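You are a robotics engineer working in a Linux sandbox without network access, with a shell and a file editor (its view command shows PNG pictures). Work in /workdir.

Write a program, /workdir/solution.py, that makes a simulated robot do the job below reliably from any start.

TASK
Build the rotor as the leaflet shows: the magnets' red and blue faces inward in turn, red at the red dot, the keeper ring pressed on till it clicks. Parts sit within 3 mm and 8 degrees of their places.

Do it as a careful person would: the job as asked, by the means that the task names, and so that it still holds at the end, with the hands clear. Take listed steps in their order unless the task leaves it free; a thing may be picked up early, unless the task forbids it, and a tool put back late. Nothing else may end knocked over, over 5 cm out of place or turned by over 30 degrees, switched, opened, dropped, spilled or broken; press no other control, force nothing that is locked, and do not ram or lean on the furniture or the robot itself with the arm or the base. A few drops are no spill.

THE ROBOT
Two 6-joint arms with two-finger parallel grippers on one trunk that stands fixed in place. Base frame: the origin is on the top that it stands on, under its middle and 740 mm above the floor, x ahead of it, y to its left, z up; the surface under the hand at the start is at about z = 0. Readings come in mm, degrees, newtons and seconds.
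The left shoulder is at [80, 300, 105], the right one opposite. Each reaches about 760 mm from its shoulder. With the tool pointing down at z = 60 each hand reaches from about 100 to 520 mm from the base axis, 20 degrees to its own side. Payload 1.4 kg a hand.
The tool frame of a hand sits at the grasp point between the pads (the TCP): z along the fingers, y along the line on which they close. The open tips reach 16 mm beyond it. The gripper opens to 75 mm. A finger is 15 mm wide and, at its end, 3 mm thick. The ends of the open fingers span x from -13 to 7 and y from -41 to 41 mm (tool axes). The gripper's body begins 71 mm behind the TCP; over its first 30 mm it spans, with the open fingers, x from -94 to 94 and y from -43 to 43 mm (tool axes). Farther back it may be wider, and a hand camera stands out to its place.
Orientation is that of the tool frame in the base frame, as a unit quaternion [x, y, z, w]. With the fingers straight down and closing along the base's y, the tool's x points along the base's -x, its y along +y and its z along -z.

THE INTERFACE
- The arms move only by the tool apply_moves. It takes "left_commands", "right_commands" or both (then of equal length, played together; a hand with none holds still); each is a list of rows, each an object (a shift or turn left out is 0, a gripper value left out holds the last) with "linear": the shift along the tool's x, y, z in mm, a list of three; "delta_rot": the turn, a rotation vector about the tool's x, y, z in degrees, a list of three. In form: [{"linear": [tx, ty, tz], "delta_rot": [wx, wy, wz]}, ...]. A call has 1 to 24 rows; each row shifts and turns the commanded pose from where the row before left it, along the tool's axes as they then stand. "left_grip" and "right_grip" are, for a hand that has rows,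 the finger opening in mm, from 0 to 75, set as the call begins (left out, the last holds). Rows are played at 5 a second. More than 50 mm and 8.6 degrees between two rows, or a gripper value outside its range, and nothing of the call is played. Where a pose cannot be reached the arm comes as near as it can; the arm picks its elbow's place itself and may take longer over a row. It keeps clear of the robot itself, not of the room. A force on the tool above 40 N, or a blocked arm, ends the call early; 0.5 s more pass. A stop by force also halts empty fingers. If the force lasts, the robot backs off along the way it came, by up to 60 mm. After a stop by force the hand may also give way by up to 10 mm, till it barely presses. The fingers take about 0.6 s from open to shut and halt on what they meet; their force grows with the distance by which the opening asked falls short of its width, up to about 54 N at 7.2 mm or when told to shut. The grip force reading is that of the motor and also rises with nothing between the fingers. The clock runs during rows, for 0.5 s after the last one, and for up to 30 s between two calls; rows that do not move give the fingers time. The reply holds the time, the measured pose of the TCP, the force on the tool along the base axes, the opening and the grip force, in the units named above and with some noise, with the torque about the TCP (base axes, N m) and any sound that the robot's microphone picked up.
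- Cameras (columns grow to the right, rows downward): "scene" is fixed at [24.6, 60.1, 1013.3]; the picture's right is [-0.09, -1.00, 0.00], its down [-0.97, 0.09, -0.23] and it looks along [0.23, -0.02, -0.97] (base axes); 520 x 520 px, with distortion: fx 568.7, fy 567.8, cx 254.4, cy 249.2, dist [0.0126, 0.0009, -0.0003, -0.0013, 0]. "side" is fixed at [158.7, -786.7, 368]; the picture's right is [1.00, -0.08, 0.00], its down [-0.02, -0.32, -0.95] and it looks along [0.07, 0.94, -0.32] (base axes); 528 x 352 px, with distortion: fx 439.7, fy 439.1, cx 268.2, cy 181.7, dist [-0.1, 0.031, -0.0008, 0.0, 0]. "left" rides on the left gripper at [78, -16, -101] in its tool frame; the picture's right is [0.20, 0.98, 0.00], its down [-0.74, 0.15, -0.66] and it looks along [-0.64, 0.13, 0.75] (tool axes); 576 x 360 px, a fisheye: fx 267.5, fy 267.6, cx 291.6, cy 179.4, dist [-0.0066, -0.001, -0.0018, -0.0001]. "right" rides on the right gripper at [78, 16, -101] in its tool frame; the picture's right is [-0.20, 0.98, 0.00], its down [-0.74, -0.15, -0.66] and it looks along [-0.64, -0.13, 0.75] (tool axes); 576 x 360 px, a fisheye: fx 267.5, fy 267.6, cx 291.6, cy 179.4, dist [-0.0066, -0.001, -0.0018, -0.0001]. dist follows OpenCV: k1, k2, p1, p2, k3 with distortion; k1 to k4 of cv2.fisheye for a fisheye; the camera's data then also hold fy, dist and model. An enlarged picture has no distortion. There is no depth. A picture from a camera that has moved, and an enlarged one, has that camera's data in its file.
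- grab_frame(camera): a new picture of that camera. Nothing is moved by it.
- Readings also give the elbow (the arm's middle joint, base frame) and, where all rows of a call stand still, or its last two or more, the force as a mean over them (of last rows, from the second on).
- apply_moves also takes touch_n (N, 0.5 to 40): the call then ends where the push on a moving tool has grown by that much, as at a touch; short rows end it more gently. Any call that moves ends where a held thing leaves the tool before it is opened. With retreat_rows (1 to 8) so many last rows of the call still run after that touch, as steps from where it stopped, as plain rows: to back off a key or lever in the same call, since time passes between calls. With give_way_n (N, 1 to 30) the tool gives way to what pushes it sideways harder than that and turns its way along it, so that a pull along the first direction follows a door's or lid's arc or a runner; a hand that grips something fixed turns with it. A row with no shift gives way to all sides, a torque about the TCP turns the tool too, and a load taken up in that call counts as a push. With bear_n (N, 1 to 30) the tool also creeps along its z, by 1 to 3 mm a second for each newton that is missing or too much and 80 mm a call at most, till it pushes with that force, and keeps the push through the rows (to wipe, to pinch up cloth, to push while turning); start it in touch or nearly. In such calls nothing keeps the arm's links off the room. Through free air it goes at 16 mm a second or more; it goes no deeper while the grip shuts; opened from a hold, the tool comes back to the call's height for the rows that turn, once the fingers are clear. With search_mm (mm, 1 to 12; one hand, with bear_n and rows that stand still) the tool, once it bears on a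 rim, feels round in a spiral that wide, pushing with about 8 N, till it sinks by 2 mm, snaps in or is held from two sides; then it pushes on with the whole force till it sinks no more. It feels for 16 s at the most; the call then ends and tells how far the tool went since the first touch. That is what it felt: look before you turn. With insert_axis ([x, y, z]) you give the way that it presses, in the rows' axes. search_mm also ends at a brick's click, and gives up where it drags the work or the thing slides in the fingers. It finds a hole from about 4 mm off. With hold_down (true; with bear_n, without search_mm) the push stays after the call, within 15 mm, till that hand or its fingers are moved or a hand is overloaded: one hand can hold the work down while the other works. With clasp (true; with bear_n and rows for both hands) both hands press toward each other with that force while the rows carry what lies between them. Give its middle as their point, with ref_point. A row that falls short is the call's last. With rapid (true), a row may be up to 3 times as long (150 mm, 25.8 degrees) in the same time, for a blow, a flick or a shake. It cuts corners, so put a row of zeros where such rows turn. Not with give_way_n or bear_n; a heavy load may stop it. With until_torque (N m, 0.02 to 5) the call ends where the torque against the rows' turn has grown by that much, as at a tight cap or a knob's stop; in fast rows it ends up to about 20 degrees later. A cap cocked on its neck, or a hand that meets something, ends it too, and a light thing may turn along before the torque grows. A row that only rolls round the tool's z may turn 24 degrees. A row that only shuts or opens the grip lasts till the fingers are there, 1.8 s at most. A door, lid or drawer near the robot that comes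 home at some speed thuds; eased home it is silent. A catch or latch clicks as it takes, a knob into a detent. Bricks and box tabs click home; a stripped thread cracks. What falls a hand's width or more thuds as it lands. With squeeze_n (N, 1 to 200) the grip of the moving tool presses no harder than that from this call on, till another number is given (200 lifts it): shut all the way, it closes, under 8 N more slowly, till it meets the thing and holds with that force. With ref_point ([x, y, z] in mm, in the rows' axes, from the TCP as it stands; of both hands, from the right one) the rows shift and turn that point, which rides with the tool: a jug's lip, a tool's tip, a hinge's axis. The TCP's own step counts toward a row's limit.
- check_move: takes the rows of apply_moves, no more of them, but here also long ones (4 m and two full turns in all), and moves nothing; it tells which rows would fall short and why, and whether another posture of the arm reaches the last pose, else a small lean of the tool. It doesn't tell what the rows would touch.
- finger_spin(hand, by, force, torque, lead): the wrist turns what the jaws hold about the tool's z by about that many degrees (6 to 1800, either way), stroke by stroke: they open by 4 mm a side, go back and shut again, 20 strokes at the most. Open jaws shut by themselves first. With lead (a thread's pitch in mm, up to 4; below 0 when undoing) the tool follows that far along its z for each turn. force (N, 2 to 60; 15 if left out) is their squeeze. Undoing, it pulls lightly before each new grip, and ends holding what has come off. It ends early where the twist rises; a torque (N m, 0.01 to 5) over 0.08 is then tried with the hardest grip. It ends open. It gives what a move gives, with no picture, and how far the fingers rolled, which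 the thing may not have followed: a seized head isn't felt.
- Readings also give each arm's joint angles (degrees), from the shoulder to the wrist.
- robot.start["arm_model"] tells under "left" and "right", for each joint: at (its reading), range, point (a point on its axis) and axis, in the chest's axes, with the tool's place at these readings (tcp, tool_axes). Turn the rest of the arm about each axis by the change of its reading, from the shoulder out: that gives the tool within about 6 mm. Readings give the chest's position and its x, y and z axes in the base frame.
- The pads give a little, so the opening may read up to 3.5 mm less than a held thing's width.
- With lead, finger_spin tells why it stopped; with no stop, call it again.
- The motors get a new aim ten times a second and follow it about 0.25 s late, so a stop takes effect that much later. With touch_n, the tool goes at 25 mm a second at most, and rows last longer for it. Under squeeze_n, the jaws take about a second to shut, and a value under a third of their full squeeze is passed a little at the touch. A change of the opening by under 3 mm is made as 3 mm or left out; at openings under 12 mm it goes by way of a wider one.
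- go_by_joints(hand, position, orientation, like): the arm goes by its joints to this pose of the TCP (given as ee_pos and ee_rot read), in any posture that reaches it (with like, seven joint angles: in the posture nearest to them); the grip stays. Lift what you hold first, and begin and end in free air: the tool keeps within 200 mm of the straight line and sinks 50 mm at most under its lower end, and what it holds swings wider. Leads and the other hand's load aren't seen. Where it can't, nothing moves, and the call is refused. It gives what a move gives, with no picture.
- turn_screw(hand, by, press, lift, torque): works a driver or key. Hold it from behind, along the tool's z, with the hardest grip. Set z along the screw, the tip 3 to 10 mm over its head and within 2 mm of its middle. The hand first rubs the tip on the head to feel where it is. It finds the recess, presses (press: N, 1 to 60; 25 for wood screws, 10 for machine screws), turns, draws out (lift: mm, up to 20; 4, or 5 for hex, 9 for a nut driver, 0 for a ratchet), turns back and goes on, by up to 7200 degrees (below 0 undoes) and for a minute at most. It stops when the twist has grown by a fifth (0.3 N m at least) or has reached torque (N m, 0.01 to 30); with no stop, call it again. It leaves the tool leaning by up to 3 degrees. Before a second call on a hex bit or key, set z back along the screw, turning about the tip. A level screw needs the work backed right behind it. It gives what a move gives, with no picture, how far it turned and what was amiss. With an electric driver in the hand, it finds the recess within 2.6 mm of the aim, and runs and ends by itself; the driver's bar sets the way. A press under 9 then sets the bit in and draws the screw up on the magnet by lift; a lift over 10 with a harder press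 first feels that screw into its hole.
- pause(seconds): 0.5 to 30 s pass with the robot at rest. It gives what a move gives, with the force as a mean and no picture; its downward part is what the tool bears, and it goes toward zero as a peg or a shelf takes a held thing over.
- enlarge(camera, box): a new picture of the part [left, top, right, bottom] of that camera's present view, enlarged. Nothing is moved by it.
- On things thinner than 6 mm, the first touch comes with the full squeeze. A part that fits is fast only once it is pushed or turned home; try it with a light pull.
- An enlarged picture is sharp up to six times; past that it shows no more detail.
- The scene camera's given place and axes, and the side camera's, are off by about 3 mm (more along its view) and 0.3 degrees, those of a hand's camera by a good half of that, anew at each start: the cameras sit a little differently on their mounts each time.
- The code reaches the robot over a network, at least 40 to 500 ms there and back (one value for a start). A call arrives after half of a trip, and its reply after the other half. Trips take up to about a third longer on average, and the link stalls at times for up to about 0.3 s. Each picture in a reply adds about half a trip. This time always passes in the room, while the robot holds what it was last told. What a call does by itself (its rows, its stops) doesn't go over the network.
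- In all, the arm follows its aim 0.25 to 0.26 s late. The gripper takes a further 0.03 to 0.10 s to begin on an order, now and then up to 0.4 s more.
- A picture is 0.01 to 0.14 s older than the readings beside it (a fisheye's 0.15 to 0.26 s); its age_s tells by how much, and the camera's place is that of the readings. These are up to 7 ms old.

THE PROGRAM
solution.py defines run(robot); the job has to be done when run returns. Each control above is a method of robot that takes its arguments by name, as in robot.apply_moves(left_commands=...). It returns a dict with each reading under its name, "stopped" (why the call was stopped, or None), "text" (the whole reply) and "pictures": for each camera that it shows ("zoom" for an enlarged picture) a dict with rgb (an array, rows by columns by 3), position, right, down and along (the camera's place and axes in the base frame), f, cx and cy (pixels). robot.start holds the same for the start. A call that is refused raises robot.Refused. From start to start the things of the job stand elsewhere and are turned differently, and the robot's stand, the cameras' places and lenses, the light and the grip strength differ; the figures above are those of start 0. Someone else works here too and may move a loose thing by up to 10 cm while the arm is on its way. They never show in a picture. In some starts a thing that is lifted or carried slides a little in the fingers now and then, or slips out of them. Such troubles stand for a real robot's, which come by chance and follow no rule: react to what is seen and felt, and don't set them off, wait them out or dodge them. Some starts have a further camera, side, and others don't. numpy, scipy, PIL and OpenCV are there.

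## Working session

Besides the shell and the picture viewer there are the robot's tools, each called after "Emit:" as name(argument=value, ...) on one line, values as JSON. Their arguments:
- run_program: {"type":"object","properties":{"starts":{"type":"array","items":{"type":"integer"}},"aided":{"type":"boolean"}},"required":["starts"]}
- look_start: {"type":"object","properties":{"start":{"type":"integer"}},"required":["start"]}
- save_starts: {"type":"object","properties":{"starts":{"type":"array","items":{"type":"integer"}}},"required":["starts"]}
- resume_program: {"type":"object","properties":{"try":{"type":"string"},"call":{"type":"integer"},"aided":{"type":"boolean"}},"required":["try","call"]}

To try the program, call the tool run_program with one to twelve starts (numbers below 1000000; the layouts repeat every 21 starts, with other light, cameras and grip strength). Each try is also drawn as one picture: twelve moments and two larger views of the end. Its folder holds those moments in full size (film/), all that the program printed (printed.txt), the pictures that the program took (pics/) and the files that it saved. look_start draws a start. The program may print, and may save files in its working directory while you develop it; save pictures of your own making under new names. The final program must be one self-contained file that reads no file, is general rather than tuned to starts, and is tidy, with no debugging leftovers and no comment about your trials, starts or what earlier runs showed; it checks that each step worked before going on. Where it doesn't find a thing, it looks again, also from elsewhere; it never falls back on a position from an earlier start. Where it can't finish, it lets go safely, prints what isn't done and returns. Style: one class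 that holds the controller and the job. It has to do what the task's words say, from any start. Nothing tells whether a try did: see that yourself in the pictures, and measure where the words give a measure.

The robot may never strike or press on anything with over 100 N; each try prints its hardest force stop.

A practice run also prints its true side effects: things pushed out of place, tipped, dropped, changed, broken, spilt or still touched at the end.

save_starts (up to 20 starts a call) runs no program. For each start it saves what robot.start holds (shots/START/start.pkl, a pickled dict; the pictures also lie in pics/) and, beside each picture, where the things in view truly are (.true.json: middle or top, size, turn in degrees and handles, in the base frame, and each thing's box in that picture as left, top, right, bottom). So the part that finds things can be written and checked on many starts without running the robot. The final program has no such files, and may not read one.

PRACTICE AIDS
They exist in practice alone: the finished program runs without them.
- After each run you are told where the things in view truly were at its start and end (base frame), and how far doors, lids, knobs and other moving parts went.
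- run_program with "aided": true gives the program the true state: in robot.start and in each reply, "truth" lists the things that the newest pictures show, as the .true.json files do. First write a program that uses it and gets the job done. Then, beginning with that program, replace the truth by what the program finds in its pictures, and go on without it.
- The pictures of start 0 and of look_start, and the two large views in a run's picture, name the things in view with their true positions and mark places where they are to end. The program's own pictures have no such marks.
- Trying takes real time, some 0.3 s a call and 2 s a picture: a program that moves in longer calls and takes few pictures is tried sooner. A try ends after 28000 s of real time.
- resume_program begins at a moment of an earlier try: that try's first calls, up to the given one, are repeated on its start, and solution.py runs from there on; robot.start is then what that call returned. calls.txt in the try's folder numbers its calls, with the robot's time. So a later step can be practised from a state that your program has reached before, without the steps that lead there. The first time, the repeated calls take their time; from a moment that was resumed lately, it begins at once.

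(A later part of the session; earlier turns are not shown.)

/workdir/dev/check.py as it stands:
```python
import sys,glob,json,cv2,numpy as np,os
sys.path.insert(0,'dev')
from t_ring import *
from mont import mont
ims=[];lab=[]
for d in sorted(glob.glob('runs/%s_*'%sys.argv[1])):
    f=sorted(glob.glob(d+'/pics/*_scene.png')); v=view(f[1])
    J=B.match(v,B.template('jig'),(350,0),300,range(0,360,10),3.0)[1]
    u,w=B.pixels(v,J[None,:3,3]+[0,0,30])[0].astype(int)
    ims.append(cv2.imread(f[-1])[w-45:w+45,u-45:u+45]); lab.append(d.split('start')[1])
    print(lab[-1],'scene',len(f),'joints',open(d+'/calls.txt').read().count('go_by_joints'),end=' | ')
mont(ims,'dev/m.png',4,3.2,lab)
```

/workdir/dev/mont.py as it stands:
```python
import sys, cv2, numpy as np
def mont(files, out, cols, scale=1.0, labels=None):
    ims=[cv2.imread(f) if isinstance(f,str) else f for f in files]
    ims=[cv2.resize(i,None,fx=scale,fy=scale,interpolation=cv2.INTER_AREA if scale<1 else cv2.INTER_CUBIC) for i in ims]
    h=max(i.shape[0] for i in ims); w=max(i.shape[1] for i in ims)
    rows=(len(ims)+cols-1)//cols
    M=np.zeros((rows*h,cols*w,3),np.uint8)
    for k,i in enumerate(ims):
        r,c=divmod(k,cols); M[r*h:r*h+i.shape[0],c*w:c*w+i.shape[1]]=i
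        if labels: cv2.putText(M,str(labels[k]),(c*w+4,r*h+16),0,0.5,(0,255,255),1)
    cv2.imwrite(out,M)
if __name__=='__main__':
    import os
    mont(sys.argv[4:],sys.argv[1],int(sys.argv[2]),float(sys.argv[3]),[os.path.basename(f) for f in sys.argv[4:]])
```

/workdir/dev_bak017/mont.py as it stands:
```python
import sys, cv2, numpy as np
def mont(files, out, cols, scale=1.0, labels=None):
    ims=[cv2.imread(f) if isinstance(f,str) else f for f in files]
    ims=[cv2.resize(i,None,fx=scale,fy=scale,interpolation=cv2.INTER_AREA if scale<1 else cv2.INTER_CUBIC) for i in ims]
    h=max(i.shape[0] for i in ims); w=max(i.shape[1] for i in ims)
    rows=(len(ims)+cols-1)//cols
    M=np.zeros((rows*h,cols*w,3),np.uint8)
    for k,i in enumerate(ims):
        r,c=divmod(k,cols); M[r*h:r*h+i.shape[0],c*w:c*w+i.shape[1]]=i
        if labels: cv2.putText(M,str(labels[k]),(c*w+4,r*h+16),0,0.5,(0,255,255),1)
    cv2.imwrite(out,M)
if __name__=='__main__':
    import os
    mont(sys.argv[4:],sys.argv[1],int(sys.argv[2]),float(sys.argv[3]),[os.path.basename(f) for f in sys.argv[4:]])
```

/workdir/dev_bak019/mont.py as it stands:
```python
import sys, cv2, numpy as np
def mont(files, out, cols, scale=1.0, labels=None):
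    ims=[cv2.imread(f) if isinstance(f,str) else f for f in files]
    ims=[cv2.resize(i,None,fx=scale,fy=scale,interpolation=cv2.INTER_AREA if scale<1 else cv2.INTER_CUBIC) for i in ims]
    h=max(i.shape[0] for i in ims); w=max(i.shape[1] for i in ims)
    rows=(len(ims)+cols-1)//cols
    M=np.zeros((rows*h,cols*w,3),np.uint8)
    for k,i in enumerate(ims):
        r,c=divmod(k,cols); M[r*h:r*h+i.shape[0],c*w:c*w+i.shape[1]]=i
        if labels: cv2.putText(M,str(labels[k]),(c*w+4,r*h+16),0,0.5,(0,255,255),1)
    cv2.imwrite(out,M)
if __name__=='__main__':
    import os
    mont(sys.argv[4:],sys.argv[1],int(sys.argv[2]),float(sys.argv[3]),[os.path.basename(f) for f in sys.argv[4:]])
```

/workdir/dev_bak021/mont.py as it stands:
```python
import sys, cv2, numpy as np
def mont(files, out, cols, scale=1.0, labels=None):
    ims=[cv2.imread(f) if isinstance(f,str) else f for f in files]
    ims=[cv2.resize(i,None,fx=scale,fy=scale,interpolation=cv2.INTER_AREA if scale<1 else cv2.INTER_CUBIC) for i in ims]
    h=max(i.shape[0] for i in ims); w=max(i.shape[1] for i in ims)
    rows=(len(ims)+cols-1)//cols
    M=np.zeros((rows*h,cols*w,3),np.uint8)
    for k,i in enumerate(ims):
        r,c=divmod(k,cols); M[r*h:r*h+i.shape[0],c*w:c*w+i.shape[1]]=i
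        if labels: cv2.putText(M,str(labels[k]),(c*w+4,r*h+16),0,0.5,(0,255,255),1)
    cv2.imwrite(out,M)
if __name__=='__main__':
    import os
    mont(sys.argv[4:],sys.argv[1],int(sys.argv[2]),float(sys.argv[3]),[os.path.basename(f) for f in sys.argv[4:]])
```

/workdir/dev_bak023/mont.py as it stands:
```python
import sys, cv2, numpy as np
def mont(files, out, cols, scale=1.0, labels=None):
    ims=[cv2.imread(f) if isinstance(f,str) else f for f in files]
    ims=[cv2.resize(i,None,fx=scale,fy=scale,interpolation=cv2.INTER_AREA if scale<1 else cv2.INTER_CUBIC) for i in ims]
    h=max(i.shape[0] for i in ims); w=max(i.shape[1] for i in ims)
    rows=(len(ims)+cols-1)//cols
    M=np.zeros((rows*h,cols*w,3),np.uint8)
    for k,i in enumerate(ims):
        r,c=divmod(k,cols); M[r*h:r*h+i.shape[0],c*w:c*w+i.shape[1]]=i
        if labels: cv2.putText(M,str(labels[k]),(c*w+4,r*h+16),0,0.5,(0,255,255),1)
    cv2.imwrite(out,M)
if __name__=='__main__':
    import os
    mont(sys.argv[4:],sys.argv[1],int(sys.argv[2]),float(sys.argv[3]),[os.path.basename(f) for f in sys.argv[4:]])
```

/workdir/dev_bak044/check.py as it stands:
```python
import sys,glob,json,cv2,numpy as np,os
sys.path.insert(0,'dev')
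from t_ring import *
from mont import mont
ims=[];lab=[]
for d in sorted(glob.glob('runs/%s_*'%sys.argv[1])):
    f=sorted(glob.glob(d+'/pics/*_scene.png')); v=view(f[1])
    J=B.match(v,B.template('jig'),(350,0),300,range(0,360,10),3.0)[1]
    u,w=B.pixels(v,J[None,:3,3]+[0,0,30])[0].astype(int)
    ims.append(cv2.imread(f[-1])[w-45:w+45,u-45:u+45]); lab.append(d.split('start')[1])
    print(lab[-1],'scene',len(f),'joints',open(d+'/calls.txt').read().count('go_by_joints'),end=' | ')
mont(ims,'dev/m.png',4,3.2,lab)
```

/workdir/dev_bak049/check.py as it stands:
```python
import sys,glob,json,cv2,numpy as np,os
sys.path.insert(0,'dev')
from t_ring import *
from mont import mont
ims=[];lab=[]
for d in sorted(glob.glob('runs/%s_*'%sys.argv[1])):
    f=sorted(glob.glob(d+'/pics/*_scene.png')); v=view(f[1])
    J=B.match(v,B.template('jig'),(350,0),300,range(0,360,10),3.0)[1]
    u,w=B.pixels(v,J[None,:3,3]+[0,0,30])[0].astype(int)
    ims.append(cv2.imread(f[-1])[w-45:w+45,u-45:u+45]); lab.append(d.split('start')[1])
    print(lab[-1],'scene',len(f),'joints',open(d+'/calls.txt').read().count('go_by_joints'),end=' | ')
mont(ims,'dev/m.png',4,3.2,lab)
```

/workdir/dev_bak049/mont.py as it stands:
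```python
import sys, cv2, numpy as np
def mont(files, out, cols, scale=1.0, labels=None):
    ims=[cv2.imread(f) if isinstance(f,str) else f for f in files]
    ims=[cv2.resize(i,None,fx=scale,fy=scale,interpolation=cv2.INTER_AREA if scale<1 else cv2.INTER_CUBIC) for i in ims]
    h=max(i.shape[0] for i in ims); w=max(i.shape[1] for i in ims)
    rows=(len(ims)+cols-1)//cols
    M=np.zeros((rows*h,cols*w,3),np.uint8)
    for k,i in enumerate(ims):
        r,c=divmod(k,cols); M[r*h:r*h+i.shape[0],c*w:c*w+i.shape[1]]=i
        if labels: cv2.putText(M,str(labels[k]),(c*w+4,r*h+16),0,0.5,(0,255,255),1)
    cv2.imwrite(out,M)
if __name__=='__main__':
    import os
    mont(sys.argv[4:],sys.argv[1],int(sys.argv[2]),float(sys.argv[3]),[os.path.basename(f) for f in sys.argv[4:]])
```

Emit:
run_program(starts=[82,83,86,87,90,92,97,98,99,101,102,103])

```text
start 82: the program ran to its end; ended at 493 s after 388 calls; force stops 0; side effects: none; picture: runs/054_start82/film.png
truly, at the start (base frame, mm): steel rotor ring middle [387.0, 201.0, 15.0], turned 70.0 degrees; rotor magnet middle [235.0, 335.0, 20.0], turned -90.0 degrees; rotor magnet middle [235.0, 295.0, 20.0], turned -90.0 degrees; rotor magnet middle [235.0, 255.0, 20.0], turned 90.0 degrees; rotor magnet middle [235.0, 215.0, 20.0], turned -90.0 degrees; rotor magnet middle [235.0, 175.0, 20.0], turned 90.0 degrees; rotor magnet middle [235.0, -115.0, 20.0], turned 90.0 degrees; rotor magnet middle [235.0, -155.0, 20.0], turned 90.0 degrees; rotor magnet middle [235.0, -195.0, 20.0], turned -90.0 degrees; rotor magnet middle [235.0, -235.0, 20.0], turned 90.0 degrees; rotor magnet middle [235.0, -275.0, 20.0], turned -90.0 degrees; keeper ring middle [373.0, -232.0, 6.0], turned 15.0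 degrees; leaflet middle [641.0, 165.0, 133.0], turned -92.0 degrees
truly, at the end (base frame, mm): steel rotor ring middle [320.0, 30.0, 25.0], turned 43.0 degrees; rotor magnet middle [359.0, 58.0, 25.0], turned 126.0 degrees; rotor magnet middle [306.0, 75.0, 25.0], turned -162.0 degrees; rotor magnet middle [335.0, 75.0, 25.0], turned -18.0 degrees; rotor magnet middle [367.0, 30.0, 25.0], turned -90.0 degrees; rotor magnet middle [282.0, 58.0, 25.0], turned 54.0 degrees; rotor magnet middle [358.0, 2.0, 25.0], turned 54.0 degrees; rotor magnet middle [306.0, -15.0, 25.0], turned -18.0 degrees; rotor magnet middle [273.0, 30.0, 25.0], turned -90.0 degrees; rotor magnet middle [282.0, 3.0, 25.0], turned 126.0 degrees; rotor magnet middle [334.0, -15.0, 25.0], turned -162.0 degrees; keeper ring middle [320.0, 30.0, 40.0], turned 39.0 degrees; long axle middle [235.0, -965.0, 101.0], turned -90.0 degrees
The rotor is built.

start 83: the program ran to its end; ended at 706 s after 418 calls; force stops 0; side effects: none; picture: runs/054_start83/film.png
truly, at the start (base frame, mm): steel rotor ring middle [423.0, 237.0, 15.0], turned -161.0 degrees; rotor magnet middle [235.0, 335.0, 20.0], turned -90.0 degrees; rotor magnet middle [235.0, 295.0, 20.0], turned -90.0 degrees; rotor magnet middle [235.0, 255.0, 20.0], turned 90.0 degrees; rotor magnet middle [235.0, 215.0, 20.0], turned -90.0 degrees; rotor magnet middle [235.0, 175.0, 20.0], turned 90.0 degrees; rotor magnet middle [235.0, -115.0, 20.0], turned 90.0 degrees; rotor magnet middle [235.0, -155.0, 20.0], turned 90.0 degrees; rotor magnet middle [235.0, -195.0, 20.0], turned -90.0 degrees; rotor magnet middle [235.0, -235.0, 20.0], turned 90.0 degrees; rotor magnet middle [235.0, -275.0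, 20.0], turned -90.0 degrees; keeper ring middle [400.0, -209.0, 6.0], turned 75.0 degrees; leaflet middle [652.0, 43.0, 133.0], turned -95.0 degrees
truly, at the end (base frame, mm): steel rotor ring middle [320.0, 30.0, 25.0], turned 167.0 degrees; rotor magnet middle [358.0, 58.0, 25.0], turned 126.0 degrees; rotor magnet middle [368.0, 30.0, 25.0], turned -89.0 degrees; rotor magnet middle [334.0, 75.0, 25.0], turned -17.0 degrees; rotor magnet middle [358.0, 3.0, 25.0], turned 54.0 degrees; rotor magnet middle [305.0, -15.0, 25.0], turned -17.0 degrees; rotor magnet middle [273.0, 30.0, 25.0], turned -89.0 degrees; rotor magnet middle [335.0, -15.0, 25.0], turned -162.0 degrees; rotor magnet middle [282.0, 2.0, 25.0], turned 126.0 degrees; keeper ring middle [320.0, 30.0, 40.0], turned 98.0 degrees
The rotor is built.

start 86: the program ran to its end; ended at 546 s after 389 calls; force stops 0; side effects: none; picture: runs/054_start86/film.png
truly, at the start (base frame, mm): steel rotor ring middle [396.0, 283.0, 15.0], turned 35.0 degrees; rotor magnet middle [235.0, 335.0, 20.0], turned -90.0 degrees; rotor magnet middle [235.0, 295.0, 20.0], turned -90.0 degrees; rotor magnet middle [235.0, 255.0, 20.0], turned 90.0 degrees; rotor magnet middle [235.0, 215.0, 20.0], turned -90.0 degrees; rotor magnet middle [235.0, 175.0, 20.0], turned 90.0 degrees; rotor magnet middle [235.0, -115.0, 20.0], turned 90.0 degrees; rotor magnet middle [235.0, -155.0, 20.0], turned 90.0 degrees; rotor magnet middle [235.0, -195.0, 20.0], turned -90.0 degrees; rotor magnet middle [235.0, -235.0, 20.0], turned 90.0 degrees; rotor magnet middle [235.0, -275.0, 20.0], turned -90.0 degrees; keeper ring middle [381.0, -209.0, 6.0], turned -125.0 degrees; leaflet middle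 [611.0, 14.0, 133.0], turned -92.0 degrees
truly, at the end (base frame, mm): steel rotor ring middle [320.0, 30.0, 25.0], turned -4.0 degrees; rotor magnet middle [305.0, 75.0, 25.0], turned -162.0 degrees; rotor magnet middle [358.0, 2.0, 25.0], turned 54.0 degrees; rotor magnet middle [335.0, 75.0, 25.0], turned -18.0 degrees; rotor magnet middle [367.0, 30.0, 25.0], turned -90.0 degrees; rotor magnet middle [282.0, 58.0, 25.0], turned 55.0 degrees; rotor magnet middle [282.0, 2.0, 25.0], turned 126.0 degrees; rotor magnet middle [305.0, -15.0, 25.0], turned -18.0 degrees; rotor magnet middle [335.0, -15.0, 25.0], turned -161.0 degrees; rotor magnet middle [358.0, 57.0, 25.0], turned 126.0 degrees; keeper ring middle [320.0, 30.0, 40.0], turned -104.0 degrees
The rotor is built.

start 87: the program ran to its end; ended at 577 s after 368 calls; force stops 0; side effects: none; picture: runs/054_start87/film.png
truly, at the start (base frame, mm): steel rotor ring middle [393.0, 279.0, 15.0], turned 171.0 degrees; rotor magnet middle [235.0, 385.0, 20.0], turned -90.0 degrees; rotor magnet middle [235.0, 345.0, 20.0], turned -90.0 degrees; rotor magnet middle [235.0, 305.0, 20.0], turned 90.0 degrees; rotor magnet middle [235.0, 265.0, 20.0], turned -90.0 degrees; rotor magnet middle [235.0, 225.0, 20.0], turned 90.0 degrees; rotor magnet middle [235.0, -65.0, 20.0], turned 90.0 degrees; rotor magnet middle [235.0, -105.0, 20.0], turned 90.0 degrees; rotor magnet middle [235.0, -145.0, 20.0], turned -90.0 degrees; rotor magnet middle [235.0, -185.0, 20.0], turned 90.0 degrees; rotor magnet middle [235.0, -225.0, 20.0], turned -90.0 degrees; keeper ring middle [384.0, -113.0, 6.0], turned 59.0 degrees; leaflet middle [641.0, -6.0, 133.0], turned -81.0 degrees
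truly, at the end (base frame, mm): steel rotor ring middle [320.0, 80.0, 25.0], turned 132.0 degrees; rotor magnet middle [335.0, 35.0, 25.0], turned -162.0 degrees; rotor magnet middle [305.0, 125.0, 25.0], turned -161.0 degrees; rotor magnet middle [335.0, 125.0, 25.0], turned -18.0 degrees; rotor magnet middle [368.0, 80.0, 25.0], turned -90.0 degrees; rotor magnet middle [358.0, 108.0, 25.0], turned 125.0 degrees; rotor magnet middle [359.0, 52.0, 25.0], turned 54.0 degrees; rotor magnet middle [273.0, 80.0, 25.0], turned -90.0 degrees; rotor magnet middle [306.0, 35.0, 25.0], turned -18.0 degrees; rotor magnet middle [282.0, 52.0, 25.0], turned 126.0 degrees; keeper ring middle [320.0, 80.0, 40.0], turned 99.0 degrees; long axle middle [235.0, -915.0, 101.0], turned -90.0 degrees
The rotor is built.

start 90: the program ran to its end; ended at 632 s after 385 calls; force stops 0; side effects: none; picture: runs/054_start90/film.png
truly, at the start (base frame, mm): steel rotor ring middle [414.0, 278.0, 15.0], turned -96.0 degrees; rotor magnet middle [235.0, 385.0, 20.0], turned -90.0 degrees; rotor magnet middle [235.0, 345.0, 20.0], turned -90.0 degrees; rotor magnet middle [235.0, 305.0, 20.0], turned 90.0 degrees; rotor magnet middle [235.0, 265.0, 20.0], turned -90.0 degrees; rotor magnet middle [235.0, 225.0, 20.0], turned 90.0 degrees; rotor magnet middle [235.0, -65.0, 20.0], turned 90.0 degrees; rotor magnet middle [235.0, -105.0, 20.0], turned 90.0 degrees; rotor magnet middle [235.0, -145.0, 20.0], turned -90.0 degrees; rotor magnet middle [235.0, -185.0, 20.0], turned 90.0 degrees; rotor magnet middle [235.0, -225.0, 20.0], turned -90.0 degrees; keeper ring middle [459.0, -154.0, 6.0], turned -60.0 degrees; leaflet middle [644.0, 189.0, 133.0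], turned -89.0 degrees
truly, at the end (base frame, mm): steel rotor ring middle [320.0, 80.0, 25.0], turned -136.0 degrees; rotor magnet middle [335.0, 35.0, 25.0], turned -162.0 degrees; rotor magnet middle [305.0, 125.0, 25.0], turned -162.0 degrees; rotor magnet middle [282.0, 108.0, 25.0], turned 54.0 degrees; rotor magnet middle [335.0, 125.0, 25.0], turned -18.0 degrees; rotor magnet middle [367.0, 80.0, 25.0], turned -89.0 degrees; rotor magnet middle [358.0, 107.0, 25.0], turned 126.0 degrees; rotor magnet middle [358.0, 53.0, 25.0], turned 54.0 degrees; rotor magnet middle [305.0, 35.0, 25.0], turned -18.0 degrees; rotor magnet middle [282.0, 52.0, 25.0], turned 126.0 degrees; keeper ring middle [320.0, 80.0, 40.0], turned -8.0 degrees; long axle middle [235.0, -915.0, 101.0], turned -90.0 degrees
The rotor is built.

start 92: the program ran to its end; ended at 578 s after 417 calls; force stops 0; side effects: none; picture: runs/054_start92/film.png
truly, at the start (base frame, mm): steel rotor ring middle [388.0, 207.0, 15.0], turned 104.0 degrees; rotor magnet middle [235.0, 285.0, 20.0], turned -90.0 degrees; rotor magnet middle [235.0, 245.0, 20.0], turned -90.0 degrees; rotor magnet middle [235.0, 205.0, 20.0], turned 90.0 degrees; rotor magnet middle [235.0, 165.0, 20.0], turned -90.0 degrees; rotor magnet middle [235.0, 125.0, 20.0], turned 90.0 degrees; rotor magnet middle [235.0, -165.0, 20.0], turned 90.0 degrees; rotor magnet middle [235.0, -205.0, 20.0], turned 90.0 degrees; rotor magnet middle [235.0, -245.0, 20.0], turned -90.0 degrees; rotor magnet middle [235.0, -285.0, 20.0], turned 90.0 degrees; rotor magnet middle [235.0, -325.0, 20.0], turned -90.0 degrees; keeper ring middle [356.0, -275.0, 6.0], turned 137.0 degrees; leaflet middle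 [577.0, -160.0, 133.0], turned -91.0 degrees
truly, at the end (base frame, mm): steel rotor ring middle [320.0, -20.0, 25.0], turned 71.0 degrees; rotor magnet middle [273.0, -20.0, 25.0], turned -90.0 degrees; rotor magnet middle [305.0, 25.0, 25.0], turned -162.0 degrees; rotor magnet middle [335.0, -65.0, 25.0], turned -161.0 degrees; rotor magnet middle [334.0, 25.0, 25.0], turned -18.0 degrees; rotor magnet middle [282.0, 8.0, 25.0], turned 54.0 degrees; rotor magnet middle [358.0, -47.0, 25.0], turned 55.0 degrees; rotor magnet middle [305.0, -65.0, 25.0], turned -19.0 degrees; rotor magnet middle [358.0, 7.0, 25.0], turned 126.0 degrees; rotor magnet middle [281.0, -48.0, 25.0], turned 126.0 degrees; rotor magnet middle [367.0, -20.0, 25.0], turned -90.0 degrees; keeper ring middle [320.0, -20.0, 40.0], turned 168.0 degrees
The rotor is built.

start 97: the program ran to its end; ended at 537 s after 453 calls; force stops 0; side effects: none; picture: runs/054_start97/film.png
truly, at the start (base frame, mm): steel rotor ring middle [412.0, 272.0, 15.0], turned 107.0 degrees; rotor magnet middle [235.0, 335.0, 20.0], turned -90.0 degrees; rotor magnet middle [235.0, 295.0, 20.0], turned -90.0 degrees; rotor magnet middle [235.0, 255.0, 20.0], turned 90.0 degrees; rotor magnet middle [235.0, 215.0, 20.0], turned -90.0 degrees; rotor magnet middle [235.0, 175.0, 20.0], turned 90.0 degrees; rotor magnet middle [235.0, -115.0, 20.0], turned 90.0 degrees; rotor magnet middle [235.0, -155.0, 20.0], turned 90.0 degrees; rotor magnet middle [235.0, -195.0, 20.0], turned -90.0 degrees; rotor magnet middle [235.0, -235.0, 20.0], turned 90.0 degrees; rotor magnet middle [235.0, -275.0, 20.0], turned -90.0 degrees; keeper ring middle [406.0, -172.0, 6.0], turned 68.0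 degrees; leaflet middle [620.0, -57.0, 133.0], turned -93.0 degrees
truly, at the end (base frame, mm): steel rotor ring middle [320.0, 30.0, 25.0], turned 69.0 degrees; rotor magnet middle [358.0, 58.0, 25.0], turned 126.0 degrees; rotor magnet middle [305.0, 75.0, 25.0], turned -162.0 degrees; rotor magnet middle [335.0, 75.0, 25.0], turned -18.0 degrees; rotor magnet middle [367.0, 30.0, 25.0], turned -89.0 degrees; rotor magnet middle [358.0, 2.0, 25.0], turned 54.0 degrees; rotor magnet middle [305.0, -15.0, 25.0], turned -18.0 degrees; rotor magnet middle [273.0, 30.0, 25.0], turned -90.0 degrees; rotor magnet middle [281.0, 2.0, 25.0], turned 126.0 degrees; rotor magnet middle [335.0, -15.0, 25.0], turned -161.0 degrees; keeper ring middle [320.0, 30.0, 40.0], turned 73.0 degrees; long axle middle [235.0, -965.0, 101.0], turned -90.0 degrees
The rotor is built.

start 98: the program ran to its end; ended at 515 s after 397 calls; force stops 0; side effects: none; picture: runs/054_start98/film.png
truly, at the start (base frame, mm): steel rotor ring middle [379.0, 267.0, 15.0], turned -133.0 degrees; rotor magnet middle [235.0, 335.0, 20.0], turned -90.0 degrees; rotor magnet middle [235.0, 295.0, 20.0], turned -90.0 degrees; rotor magnet middle [235.0, 255.0, 20.0], turned 90.0 degrees; rotor magnet middle [235.0, 215.0, 20.0], turned -90.0 degrees; rotor magnet middle [235.0, 175.0, 20.0], turned 90.0 degrees; rotor magnet middle [235.0, -115.0, 20.0], turned 90.0 degrees; rotor magnet middle [235.0, -155.0, 20.0], turned 90.0 degrees; rotor magnet middle [235.0, -195.0, 20.0], turned -90.0 degrees; rotor magnet middle [235.0, -235.0, 20.0], turned 90.0 degrees; rotor magnet middle [235.0, -275.0, 20.0], turned -90.0 degrees; keeper ring middle [387.0, -170.0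, 6.0], turned -154.0 degrees; leaflet middle [628.0, -91.0, 133.0], turned -87.0 degrees
truly, at the end (base frame, mm): steel rotor ring middle [320.0, 30.0, 25.0], turned -170.0 degrees; rotor magnet middle [358.0, 58.0, 25.0], turned 126.0 degrees; rotor magnet middle [358.0, 3.0, 25.0], turned 54.0 degrees; rotor magnet middle [305.0, 75.0, 25.0], turned -163.0 degrees; rotor magnet middle [367.0, 30.0, 25.0], turned -90.0 degrees; rotor magnet middle [282.0, 58.0, 25.0], turned 54.0 degrees; rotor magnet middle [282.0, 2.0, 25.0], turned 126.0 degrees; rotor magnet middle [305.0, -15.0, 25.0], turned -18.0 degrees; rotor magnet middle [272.0, 30.0, 25.0], turned -89.0 degrees; rotor magnet middle [335.0, 75.0, 25.0], turned -18.0 degrees; rotor magnet middle [334.0, -15.0, 25.0], turned -162.0 degrees; keeper ring middle [320.0, 30.0, 40.0], turned -141.0 degrees; long axle middle [235.0, -965.0, 101.0], turned -90.0 degrees
The rotor is built.

start 99: the program ran to its end; ended at 520 s after 406 calls; force stops 0; side effects: none; picture: runs/054_start99/film.png
truly, at the start (base frame, mm): steel rotor ring middle [399.0, 268.0, 15.0], turned -145.0 degrees; rotor magnet middle [235.0, 335.0, 20.0], turned -90.0 degrees; rotor magnet middle [235.0, 295.0, 20.0], turned -90.0 degrees; rotor magnet middle [235.0, 255.0, 20.0], turned 90.0 degrees; rotor magnet middle [235.0, 215.0, 20.0], turned -90.0 degrees; rotor magnet middle [235.0, 175.0, 20.0], turned 90.0 degrees; rotor magnet middle [235.0, -115.0, 20.0], turned 90.0 degrees; rotor magnet middle [235.0, -155.0, 20.0], turned 90.0 degrees; rotor magnet middle [235.0, -195.0, 20.0], turned -90.0 degrees; rotor magnet middle [235.0, -235.0, 20.0], turned 90.0 degrees; rotor magnet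 middle [235.0, -275.0, 20.0], turned -90.0 degrees; keeper ring middle [393.0, -158.0, 6.0], turned -50.0 degrees; leaflet middle [628.0, -1.0, 133.0], turned -84.0 degrees
truly, at the end (base frame, mm): steel rotor ring middle [320.0, 30.0, 25.0], turned -147.0 degrees; rotor magnet middle [358.0, 57.0, 25.0], turned 126.0 degrees; rotor magnet middle [305.0, 75.0, 25.0], turned -163.0 degrees; rotor magnet middle [335.0, 75.0, 25.0], turned -18.0 degrees; rotor magnet middle [367.0, 30.0, 25.0], turned -90.0 degrees; rotor magnet middle [282.0, 58.0, 25.0], turned 54.0 degrees; rotor magnet middle [358.0, 2.0, 25.0], turned 54.0 degrees; rotor magnet middle [305.0, -15.0, 25.0], turned -18.0 degrees; rotor magnet middle [282.0, 2.0, 25.0], turned 126.0 degrees; rotor magnet middle [335.0, -15.0, 25.0], turned -162.0 degrees; keeper ring middle [320.0, 30.0, 40.0], turned -37.0 degrees; long axle middle [235.0, -965.0, 101.0], turned -90.0 degrees
The rotor is built.

start 101: the program ran to its end; ended at 615 s after 454 calls; force stops 0; side effects: none; picture: runs/054_start101/film.png
truly, at the start (base frame, mm): steel rotor ring middle [404.0, 231.0, 15.0], turned 33.0 degrees; rotor magnet middle [235.0, 335.0, 20.0], turned -90.0 degrees; rotor magnet middle [235.0, 295.0, 20.0], turned -90.0 degrees; rotor magnet middle [235.0, 255.0, 20.0], turned 90.0 degrees; rotor magnet middle [235.0, 215.0, 20.0], turned -90.0 degrees; rotor magnet middle [235.0, 175.0, 20.0], turned 90.0 degrees; rotor magnet middle [235.0, -115.0, 20.0], turned 90.0 degrees; rotor magnet middle [235.0, -155.0, 20.0], turned 90.0 degrees; rotor magnet middle [235.0, -195.0, 20.0], turned -90.0 degrees; rotor magnet middle [235.0, -235.0, 20.0], turned 90.0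 degrees; rotor magnet middle [235.0, -275.0, 20.0], turned -90.0 degrees; keeper ring middle [388.0, -226.0, 6.0], turned 26.0 degrees; leaflet middle [651.0, -15.0, 133.0], turned -97.0 degrees
truly, at the end (base frame, mm): steel rotor ring middle [320.0, 30.0, 25.0], turned 1.0 degrees; rotor magnet middle [359.0, 58.0, 25.0], turned 126.0 degrees; rotor magnet middle [334.0, 75.0, 25.0], turned -17.0 degrees; rotor magnet middle [368.0, 30.0, 25.0], turned -90.0 degrees; rotor magnet middle [282.0, 58.0, 25.0], turned 53.0 degrees; rotor magnet middle [359.0, 2.0, 25.0], turned 53.0 degrees; rotor magnet middle [306.0, -15.0, 25.0], turned -18.0 degrees; rotor magnet middle [273.0, 30.0, 25.0], turned -90.0 degrees; rotor magnet middle [335.0, -15.0, 25.0], turned -162.0 degrees; rotor magnet middle [282.0, 2.0, 25.0], turned 126.0 degrees; keeper ring middle [320.0, 30.0, 40.0], turned 48.0 degrees; long axle middle [235.0, -965.0, 101.0], turned -90.0 degrees
The rotor is built.

start 102: the program ran to its end; ended at 490 s after 391 calls; force stops 0; side effects: none; picture: runs/054_start102/film.png
truly, at the start (base frame, mm): steel rotor ring middle [407.0, 242.0, 15.0], turned -79.0 degrees; rotor magnet middle [235.0, 335.0, 20.0], turned -90.0 degrees; rotor magnet middle [235.0, 295.0, 20.0], turned -90.0 degrees; rotor magnet middle [235.0, 255.0, 20.0], turned 90.0 degrees; rotor magnet middle [235.0, 215.0, 20.0], turned -90.0 degrees; rotor magnet middle [235.0, 175.0, 20.0], turned 90.0 degrees; rotor magnet middle [235.0, -115.0, 20.0], turned 90.0 degrees; rotor magnet middle [235.0, -155.0, 20.0], turned 90.0 degrees; rotor magnet middle [235.0, -195.0, 20.0], turned -90.0 degrees; rotor magnet middle [235.0, -235.0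, 20.0], turned 90.0 degrees; rotor magnet middle [235.0, -275.0, 20.0], turned -90.0 degrees; keeper ring middle [387.0, -160.0, 6.0], turned 98.0 degrees; leaflet middle [625.0, -75.0, 133.0], turned -79.0 degrees
truly, at the end (base frame, mm): steel rotor ring middle [320.0, 30.0, 25.0], turned -111.0 degrees; rotor magnet middle [306.0, 75.0, 25.0], turned -162.0 degrees; rotor magnet middle [359.0, 2.0, 25.0], turned 54.0 degrees; rotor magnet middle [334.0, 75.0, 25.0], turned -17.0 degrees; rotor magnet middle [367.0, 30.0, 25.0], turned -90.0 degrees; rotor magnet middle [282.0, 58.0, 25.0], turned 54.0 degrees; rotor magnet middle [282.0, 2.0, 25.0], turned 126.0 degrees; rotor magnet middle [306.0, -15.0, 25.0], turned -18.0 degrees; rotor magnet middle [273.0, 30.0, 25.0], turned -90.0 degrees; rotor magnet middle [334.0, -15.0, 25.0], turned -162.0 degrees; rotor magnet middle [358.0, 58.0, 25.0], turned 127.0 degrees; keeper ring middle [320.0, 30.0, 40.0], turned 109.0 degrees
The rotor is built.

start 103: the program ran to its end; ended at 540 s after 392 calls; force stops 0; side effects: none; picture: runs/054_start103/film.png
truly, at the start (base frame, mm): steel rotor ring middle [387.0, 201.0, 15.0], turned 70.0 degrees; rotor magnet middle [235.0, 335.0, 20.0], turned -90.0 degrees; rotor magnet middle [235.0, 295.0, 20.0], turned -90.0 degrees; rotor magnet middle [235.0, 255.0, 20.0], turned 90.0 degrees; rotor magnet middle [235.0, 215.0, 20.0], turned -90.0 degrees; rotor magnet middle [235.0, 175.0, 20.0], turned 90.0 degrees; rotor magnet middle [235.0, -115.0, 20.0], turned 90.0 degrees; rotor magnet middle [235.0, -155.0, 20.0], turned 90.0 degrees; rotor magnet middle [235.0, -195.0, 20.0], turned -90.0 degrees; rotor magnet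 middle [235.0, -235.0, 20.0], turned 90.0 degrees; rotor magnet middle [235.0, -275.0, 20.0], turned -90.0 degrees; keeper ring middle [373.0, -232.0, 6.0], turned 15.0 degrees; leaflet middle [641.0, 165.0, 133.0], turned -92.0 degrees
truly, at the end (base frame, mm): steel rotor ring middle [320.0, 30.0, 25.0], turned 45.0 degrees; rotor magnet middle [358.0, 58.0, 25.0], turned 126.0 degrees; rotor magnet middle [305.0, 75.0, 25.0], turned -162.0 degrees; rotor magnet middle [335.0, 75.0, 25.0], turned -18.0 degrees; rotor magnet middle [367.0, 30.0, 25.0], turned -90.0 degrees; rotor magnet middle [358.0, 3.0, 25.0], turned 54.0 degrees; rotor magnet middle [305.0, -15.0, 25.0], turned -17.0 degrees; rotor magnet middle [273.0, 30.0, 25.0], turned -90.0 degrees; rotor magnet middle [282.0, 2.0, 25.0], turned 127.0 degrees; rotor magnet middle [334.0, -15.0, 25.0], turned -162.0 degrees; keeper ring middle [320.0, 30.0, 40.0], turned 38.0 degrees; long axle middle [235.0, -965.0, 101.0], turned -90.0 degrees
The rotor is built.
```

```bash
cd /workdir && python3 dev/check.py 054; echo; md5sum solution.py final_054.py; for d in runs/054_*; do echo -n "$(basename $d) check_move $(grep -c check_move $d/calls.txt) enlarge $(grep -c enlarge $d/calls.txt) | "; done
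```

```text
101 scene 6 joints 2 | 102 scene 6 joints 2 | 103 scene 6 joints 2 | 82 scene 6 joints 2 | 83 scene 6 joints 2 | 86 scene 6 joints 2 | 87 scene 6 joints 2 | 90 scene 6 joints 2 | 92 scene 7 joints 2 | 97 scene 7 joints 2 | 98 scene 6 joints 2 | 99 scene 7 joints 2 | 
7ca0ef35ac96678750fc34c6dd4dfb67  solution.py
7ca0ef35ac96678750fc34c6dd4dfb67  final_054.py
054_start101 check_move 0 enlarge 52 | 054_start102 check_move 0 enlarge 40 | 054_start103 check_move 0 enlarge 42 | 054_start82 check_move 0 enlarge 44 | 054_start83 check_move 0 enlarge 46 | 054_start86 check_move 0 enlarge 39 | 054_start87 check_move 0 enlarge 39 | 054_start90 check_move 0 enlarge 38 | 054_start92 check_move 0 enlarge 45 | 054_start97 check_move 0 enlarge 52 | 054_start98 check_move 0 enlarge 43 | 054_start99 check_move 0 enlarge 41 | 
```

View /workdir/dev/m.png

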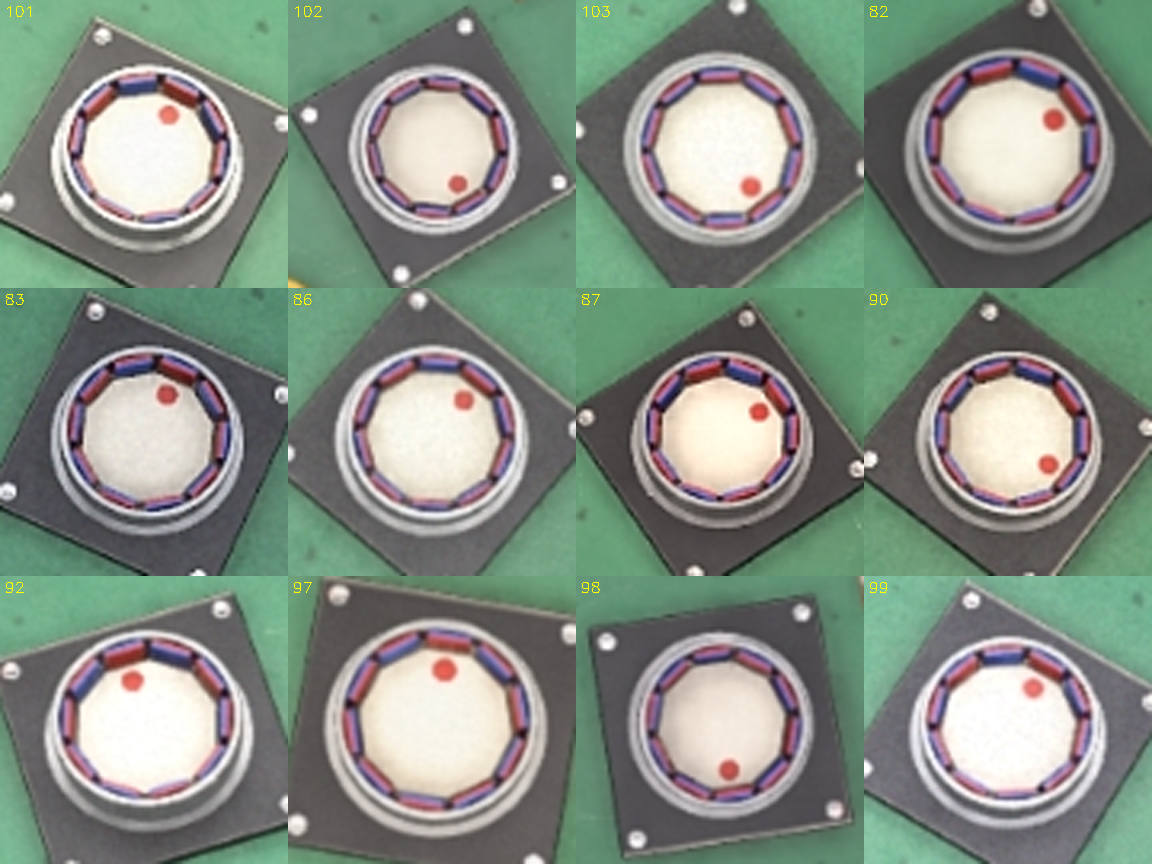

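```bash
cd /workdir && python3 - <<'E'
import glob,cv2,sys
sys.path.insert(0,'dev')
from mont import mont
ims=[];lab=[]
for s in (92,97,99):
    f=sorted(glob.glob('runs/054_start%d/pics/*_scene.png'%s)); print(s,[x.split('/')[-1] for x in f])
    for x in f[-3:]:
        ims.append(cv2.resize(cv2.imread(x),(420,420),interpolation=cv2.INTER_AREA)); lab.append('%d %s'%(s,x.split('/')[-1][:3]))
mont(ims,'dev/m2.png',3,1,lab)
E
for s in 92 97 99; do sed -n 14,26p runs/054_start$s/calls.txt | awk '{printf "%s:%s ",$2,$4}'; echo; done
```

```text
92 ['000_scene.png', '002_scene.png', '004_scene.png', '006_scene.png', '016_scene.png', '023_scene.png', '418_scene.png']
97 ['000_scene.png', '002_scene.png', '004_scene.png', '006_scene.png', '016_scene.png', '438_scene.png', '446_scene.png']
99 ['000_scene.png', '002_scene.png', '004_scene.png', '006_scene.png', '016_scene.png', '027_scene.png', '399_scene.png']
23.4:grab_frame 30.1:apply_moves 30.3:grab_frame 32.9:apply_moves 38.4:apply_moves 38.5:grab_frame 45.0:apply_moves 45.2:grab_frame 47.0:apply_moves 48.1:apply_moves 48.2:grab_frame 50.7:apply_moves 52.8:apply_moves 
22.2:grab_frame 28.3:apply_moves 28.4:grab_frame 30.1:apply_moves 30.1:grab_frame 31.2:apply_moves 33.4:apply_moves 35.4:apply_moves 38.0:apply_moves 39.2:apply_moves 40.4:apply_moves 41.4:apply_moves 42.4:apply_moves 
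22.2:grab_frame 28.4:apply_moves 28.5:grab_frame 30.2:apply_moves 30.4:grab_frame 32.8:apply_moves 34.5:apply_moves 39.5:apply_moves 39.6:grab_frame 44.5:apply_moves 44.7:grab_frame 46.4:apply_moves 46.5:grab_frame 
```

View /workdir/dev/m2.png

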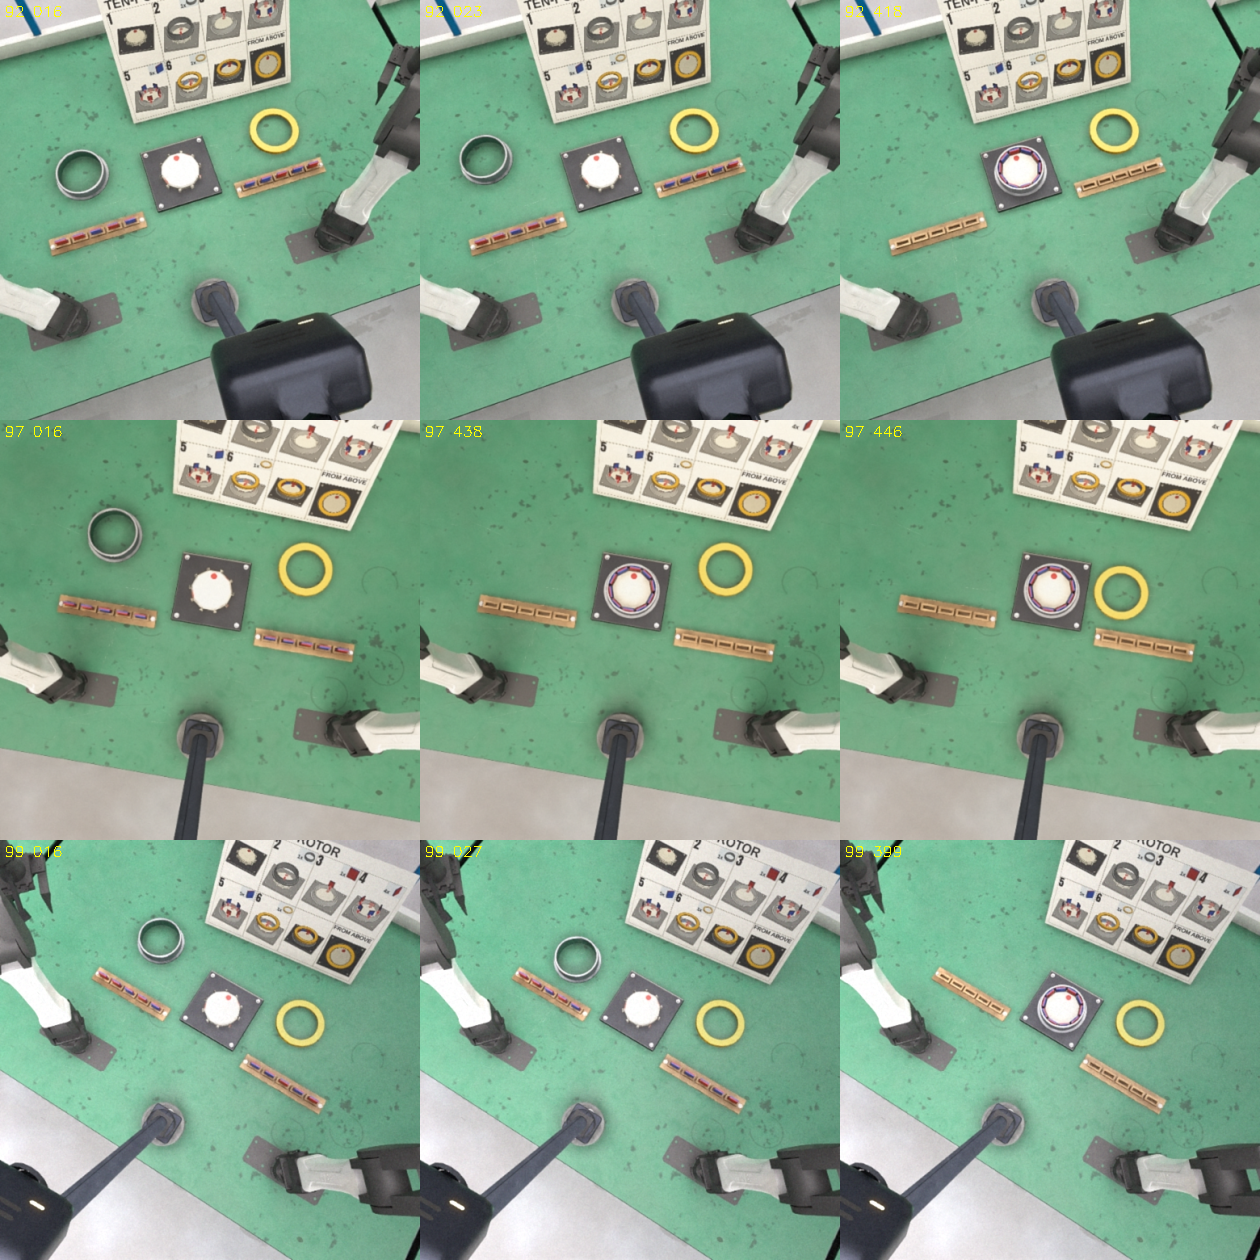

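View /workdir/runs/054_start101/film.png

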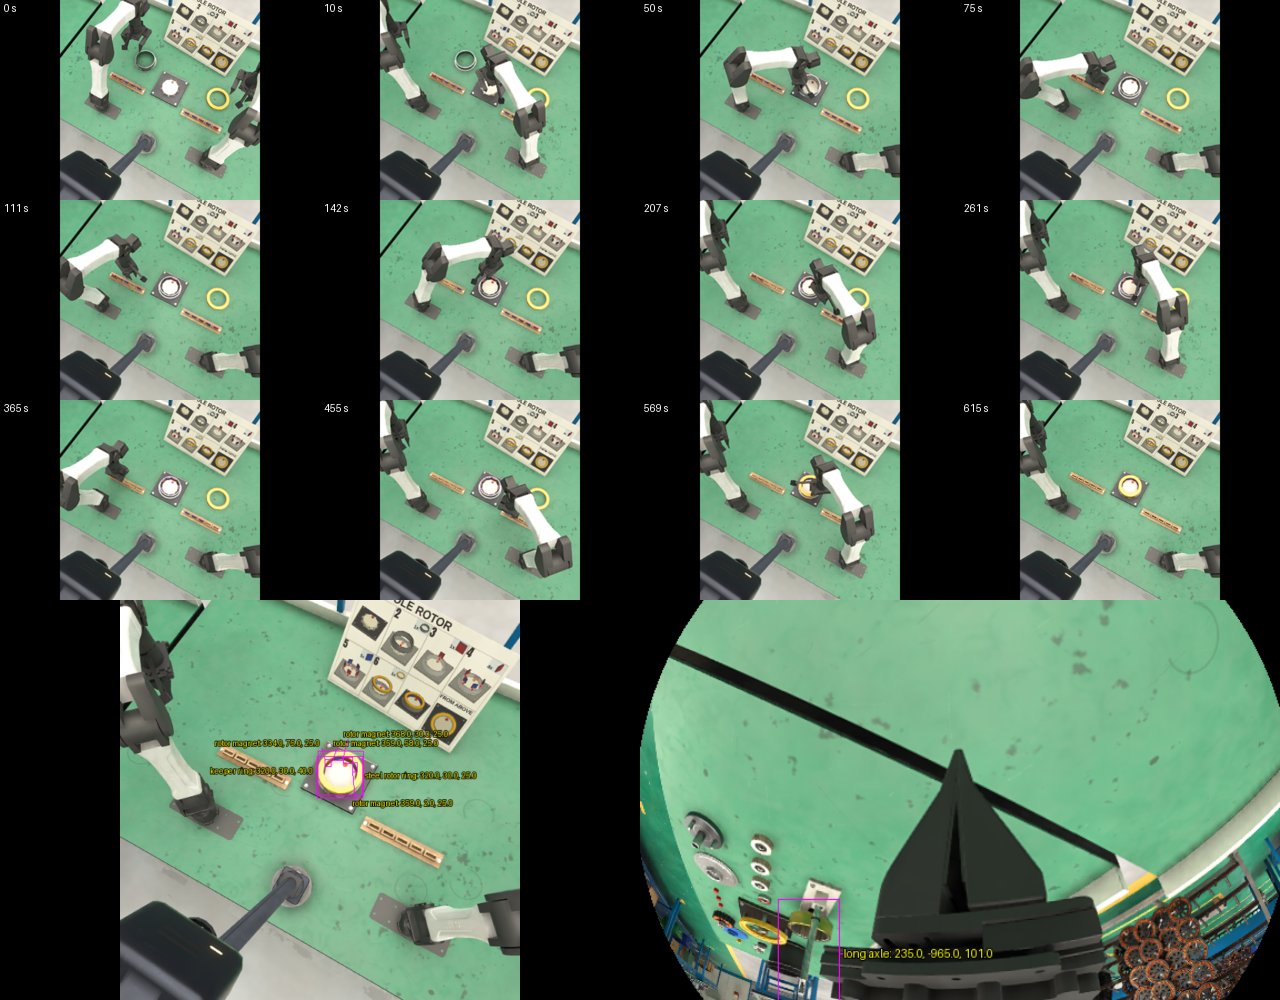

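```bash
cd /workdir && python3 - <<'E'
import glob,cv2,sys
sys.path.insert(0,'dev')
from mont import mont
ims=[];lab=[]
for s in (101,97):
    f=sorted(glob.glob('runs/054_start%d/pics/*_zoom.png'%s))[2:]
    for x in f:
        ims.append(cv2.resize(cv2.imread(x),(130,130),interpolation=cv2.INTER_AREA)); lab.append('%s'%(x.split('/')[-1][:3]))
mont(ims,'dev/m2.png',10,1,lab)
E
```

```text
(no output)
```

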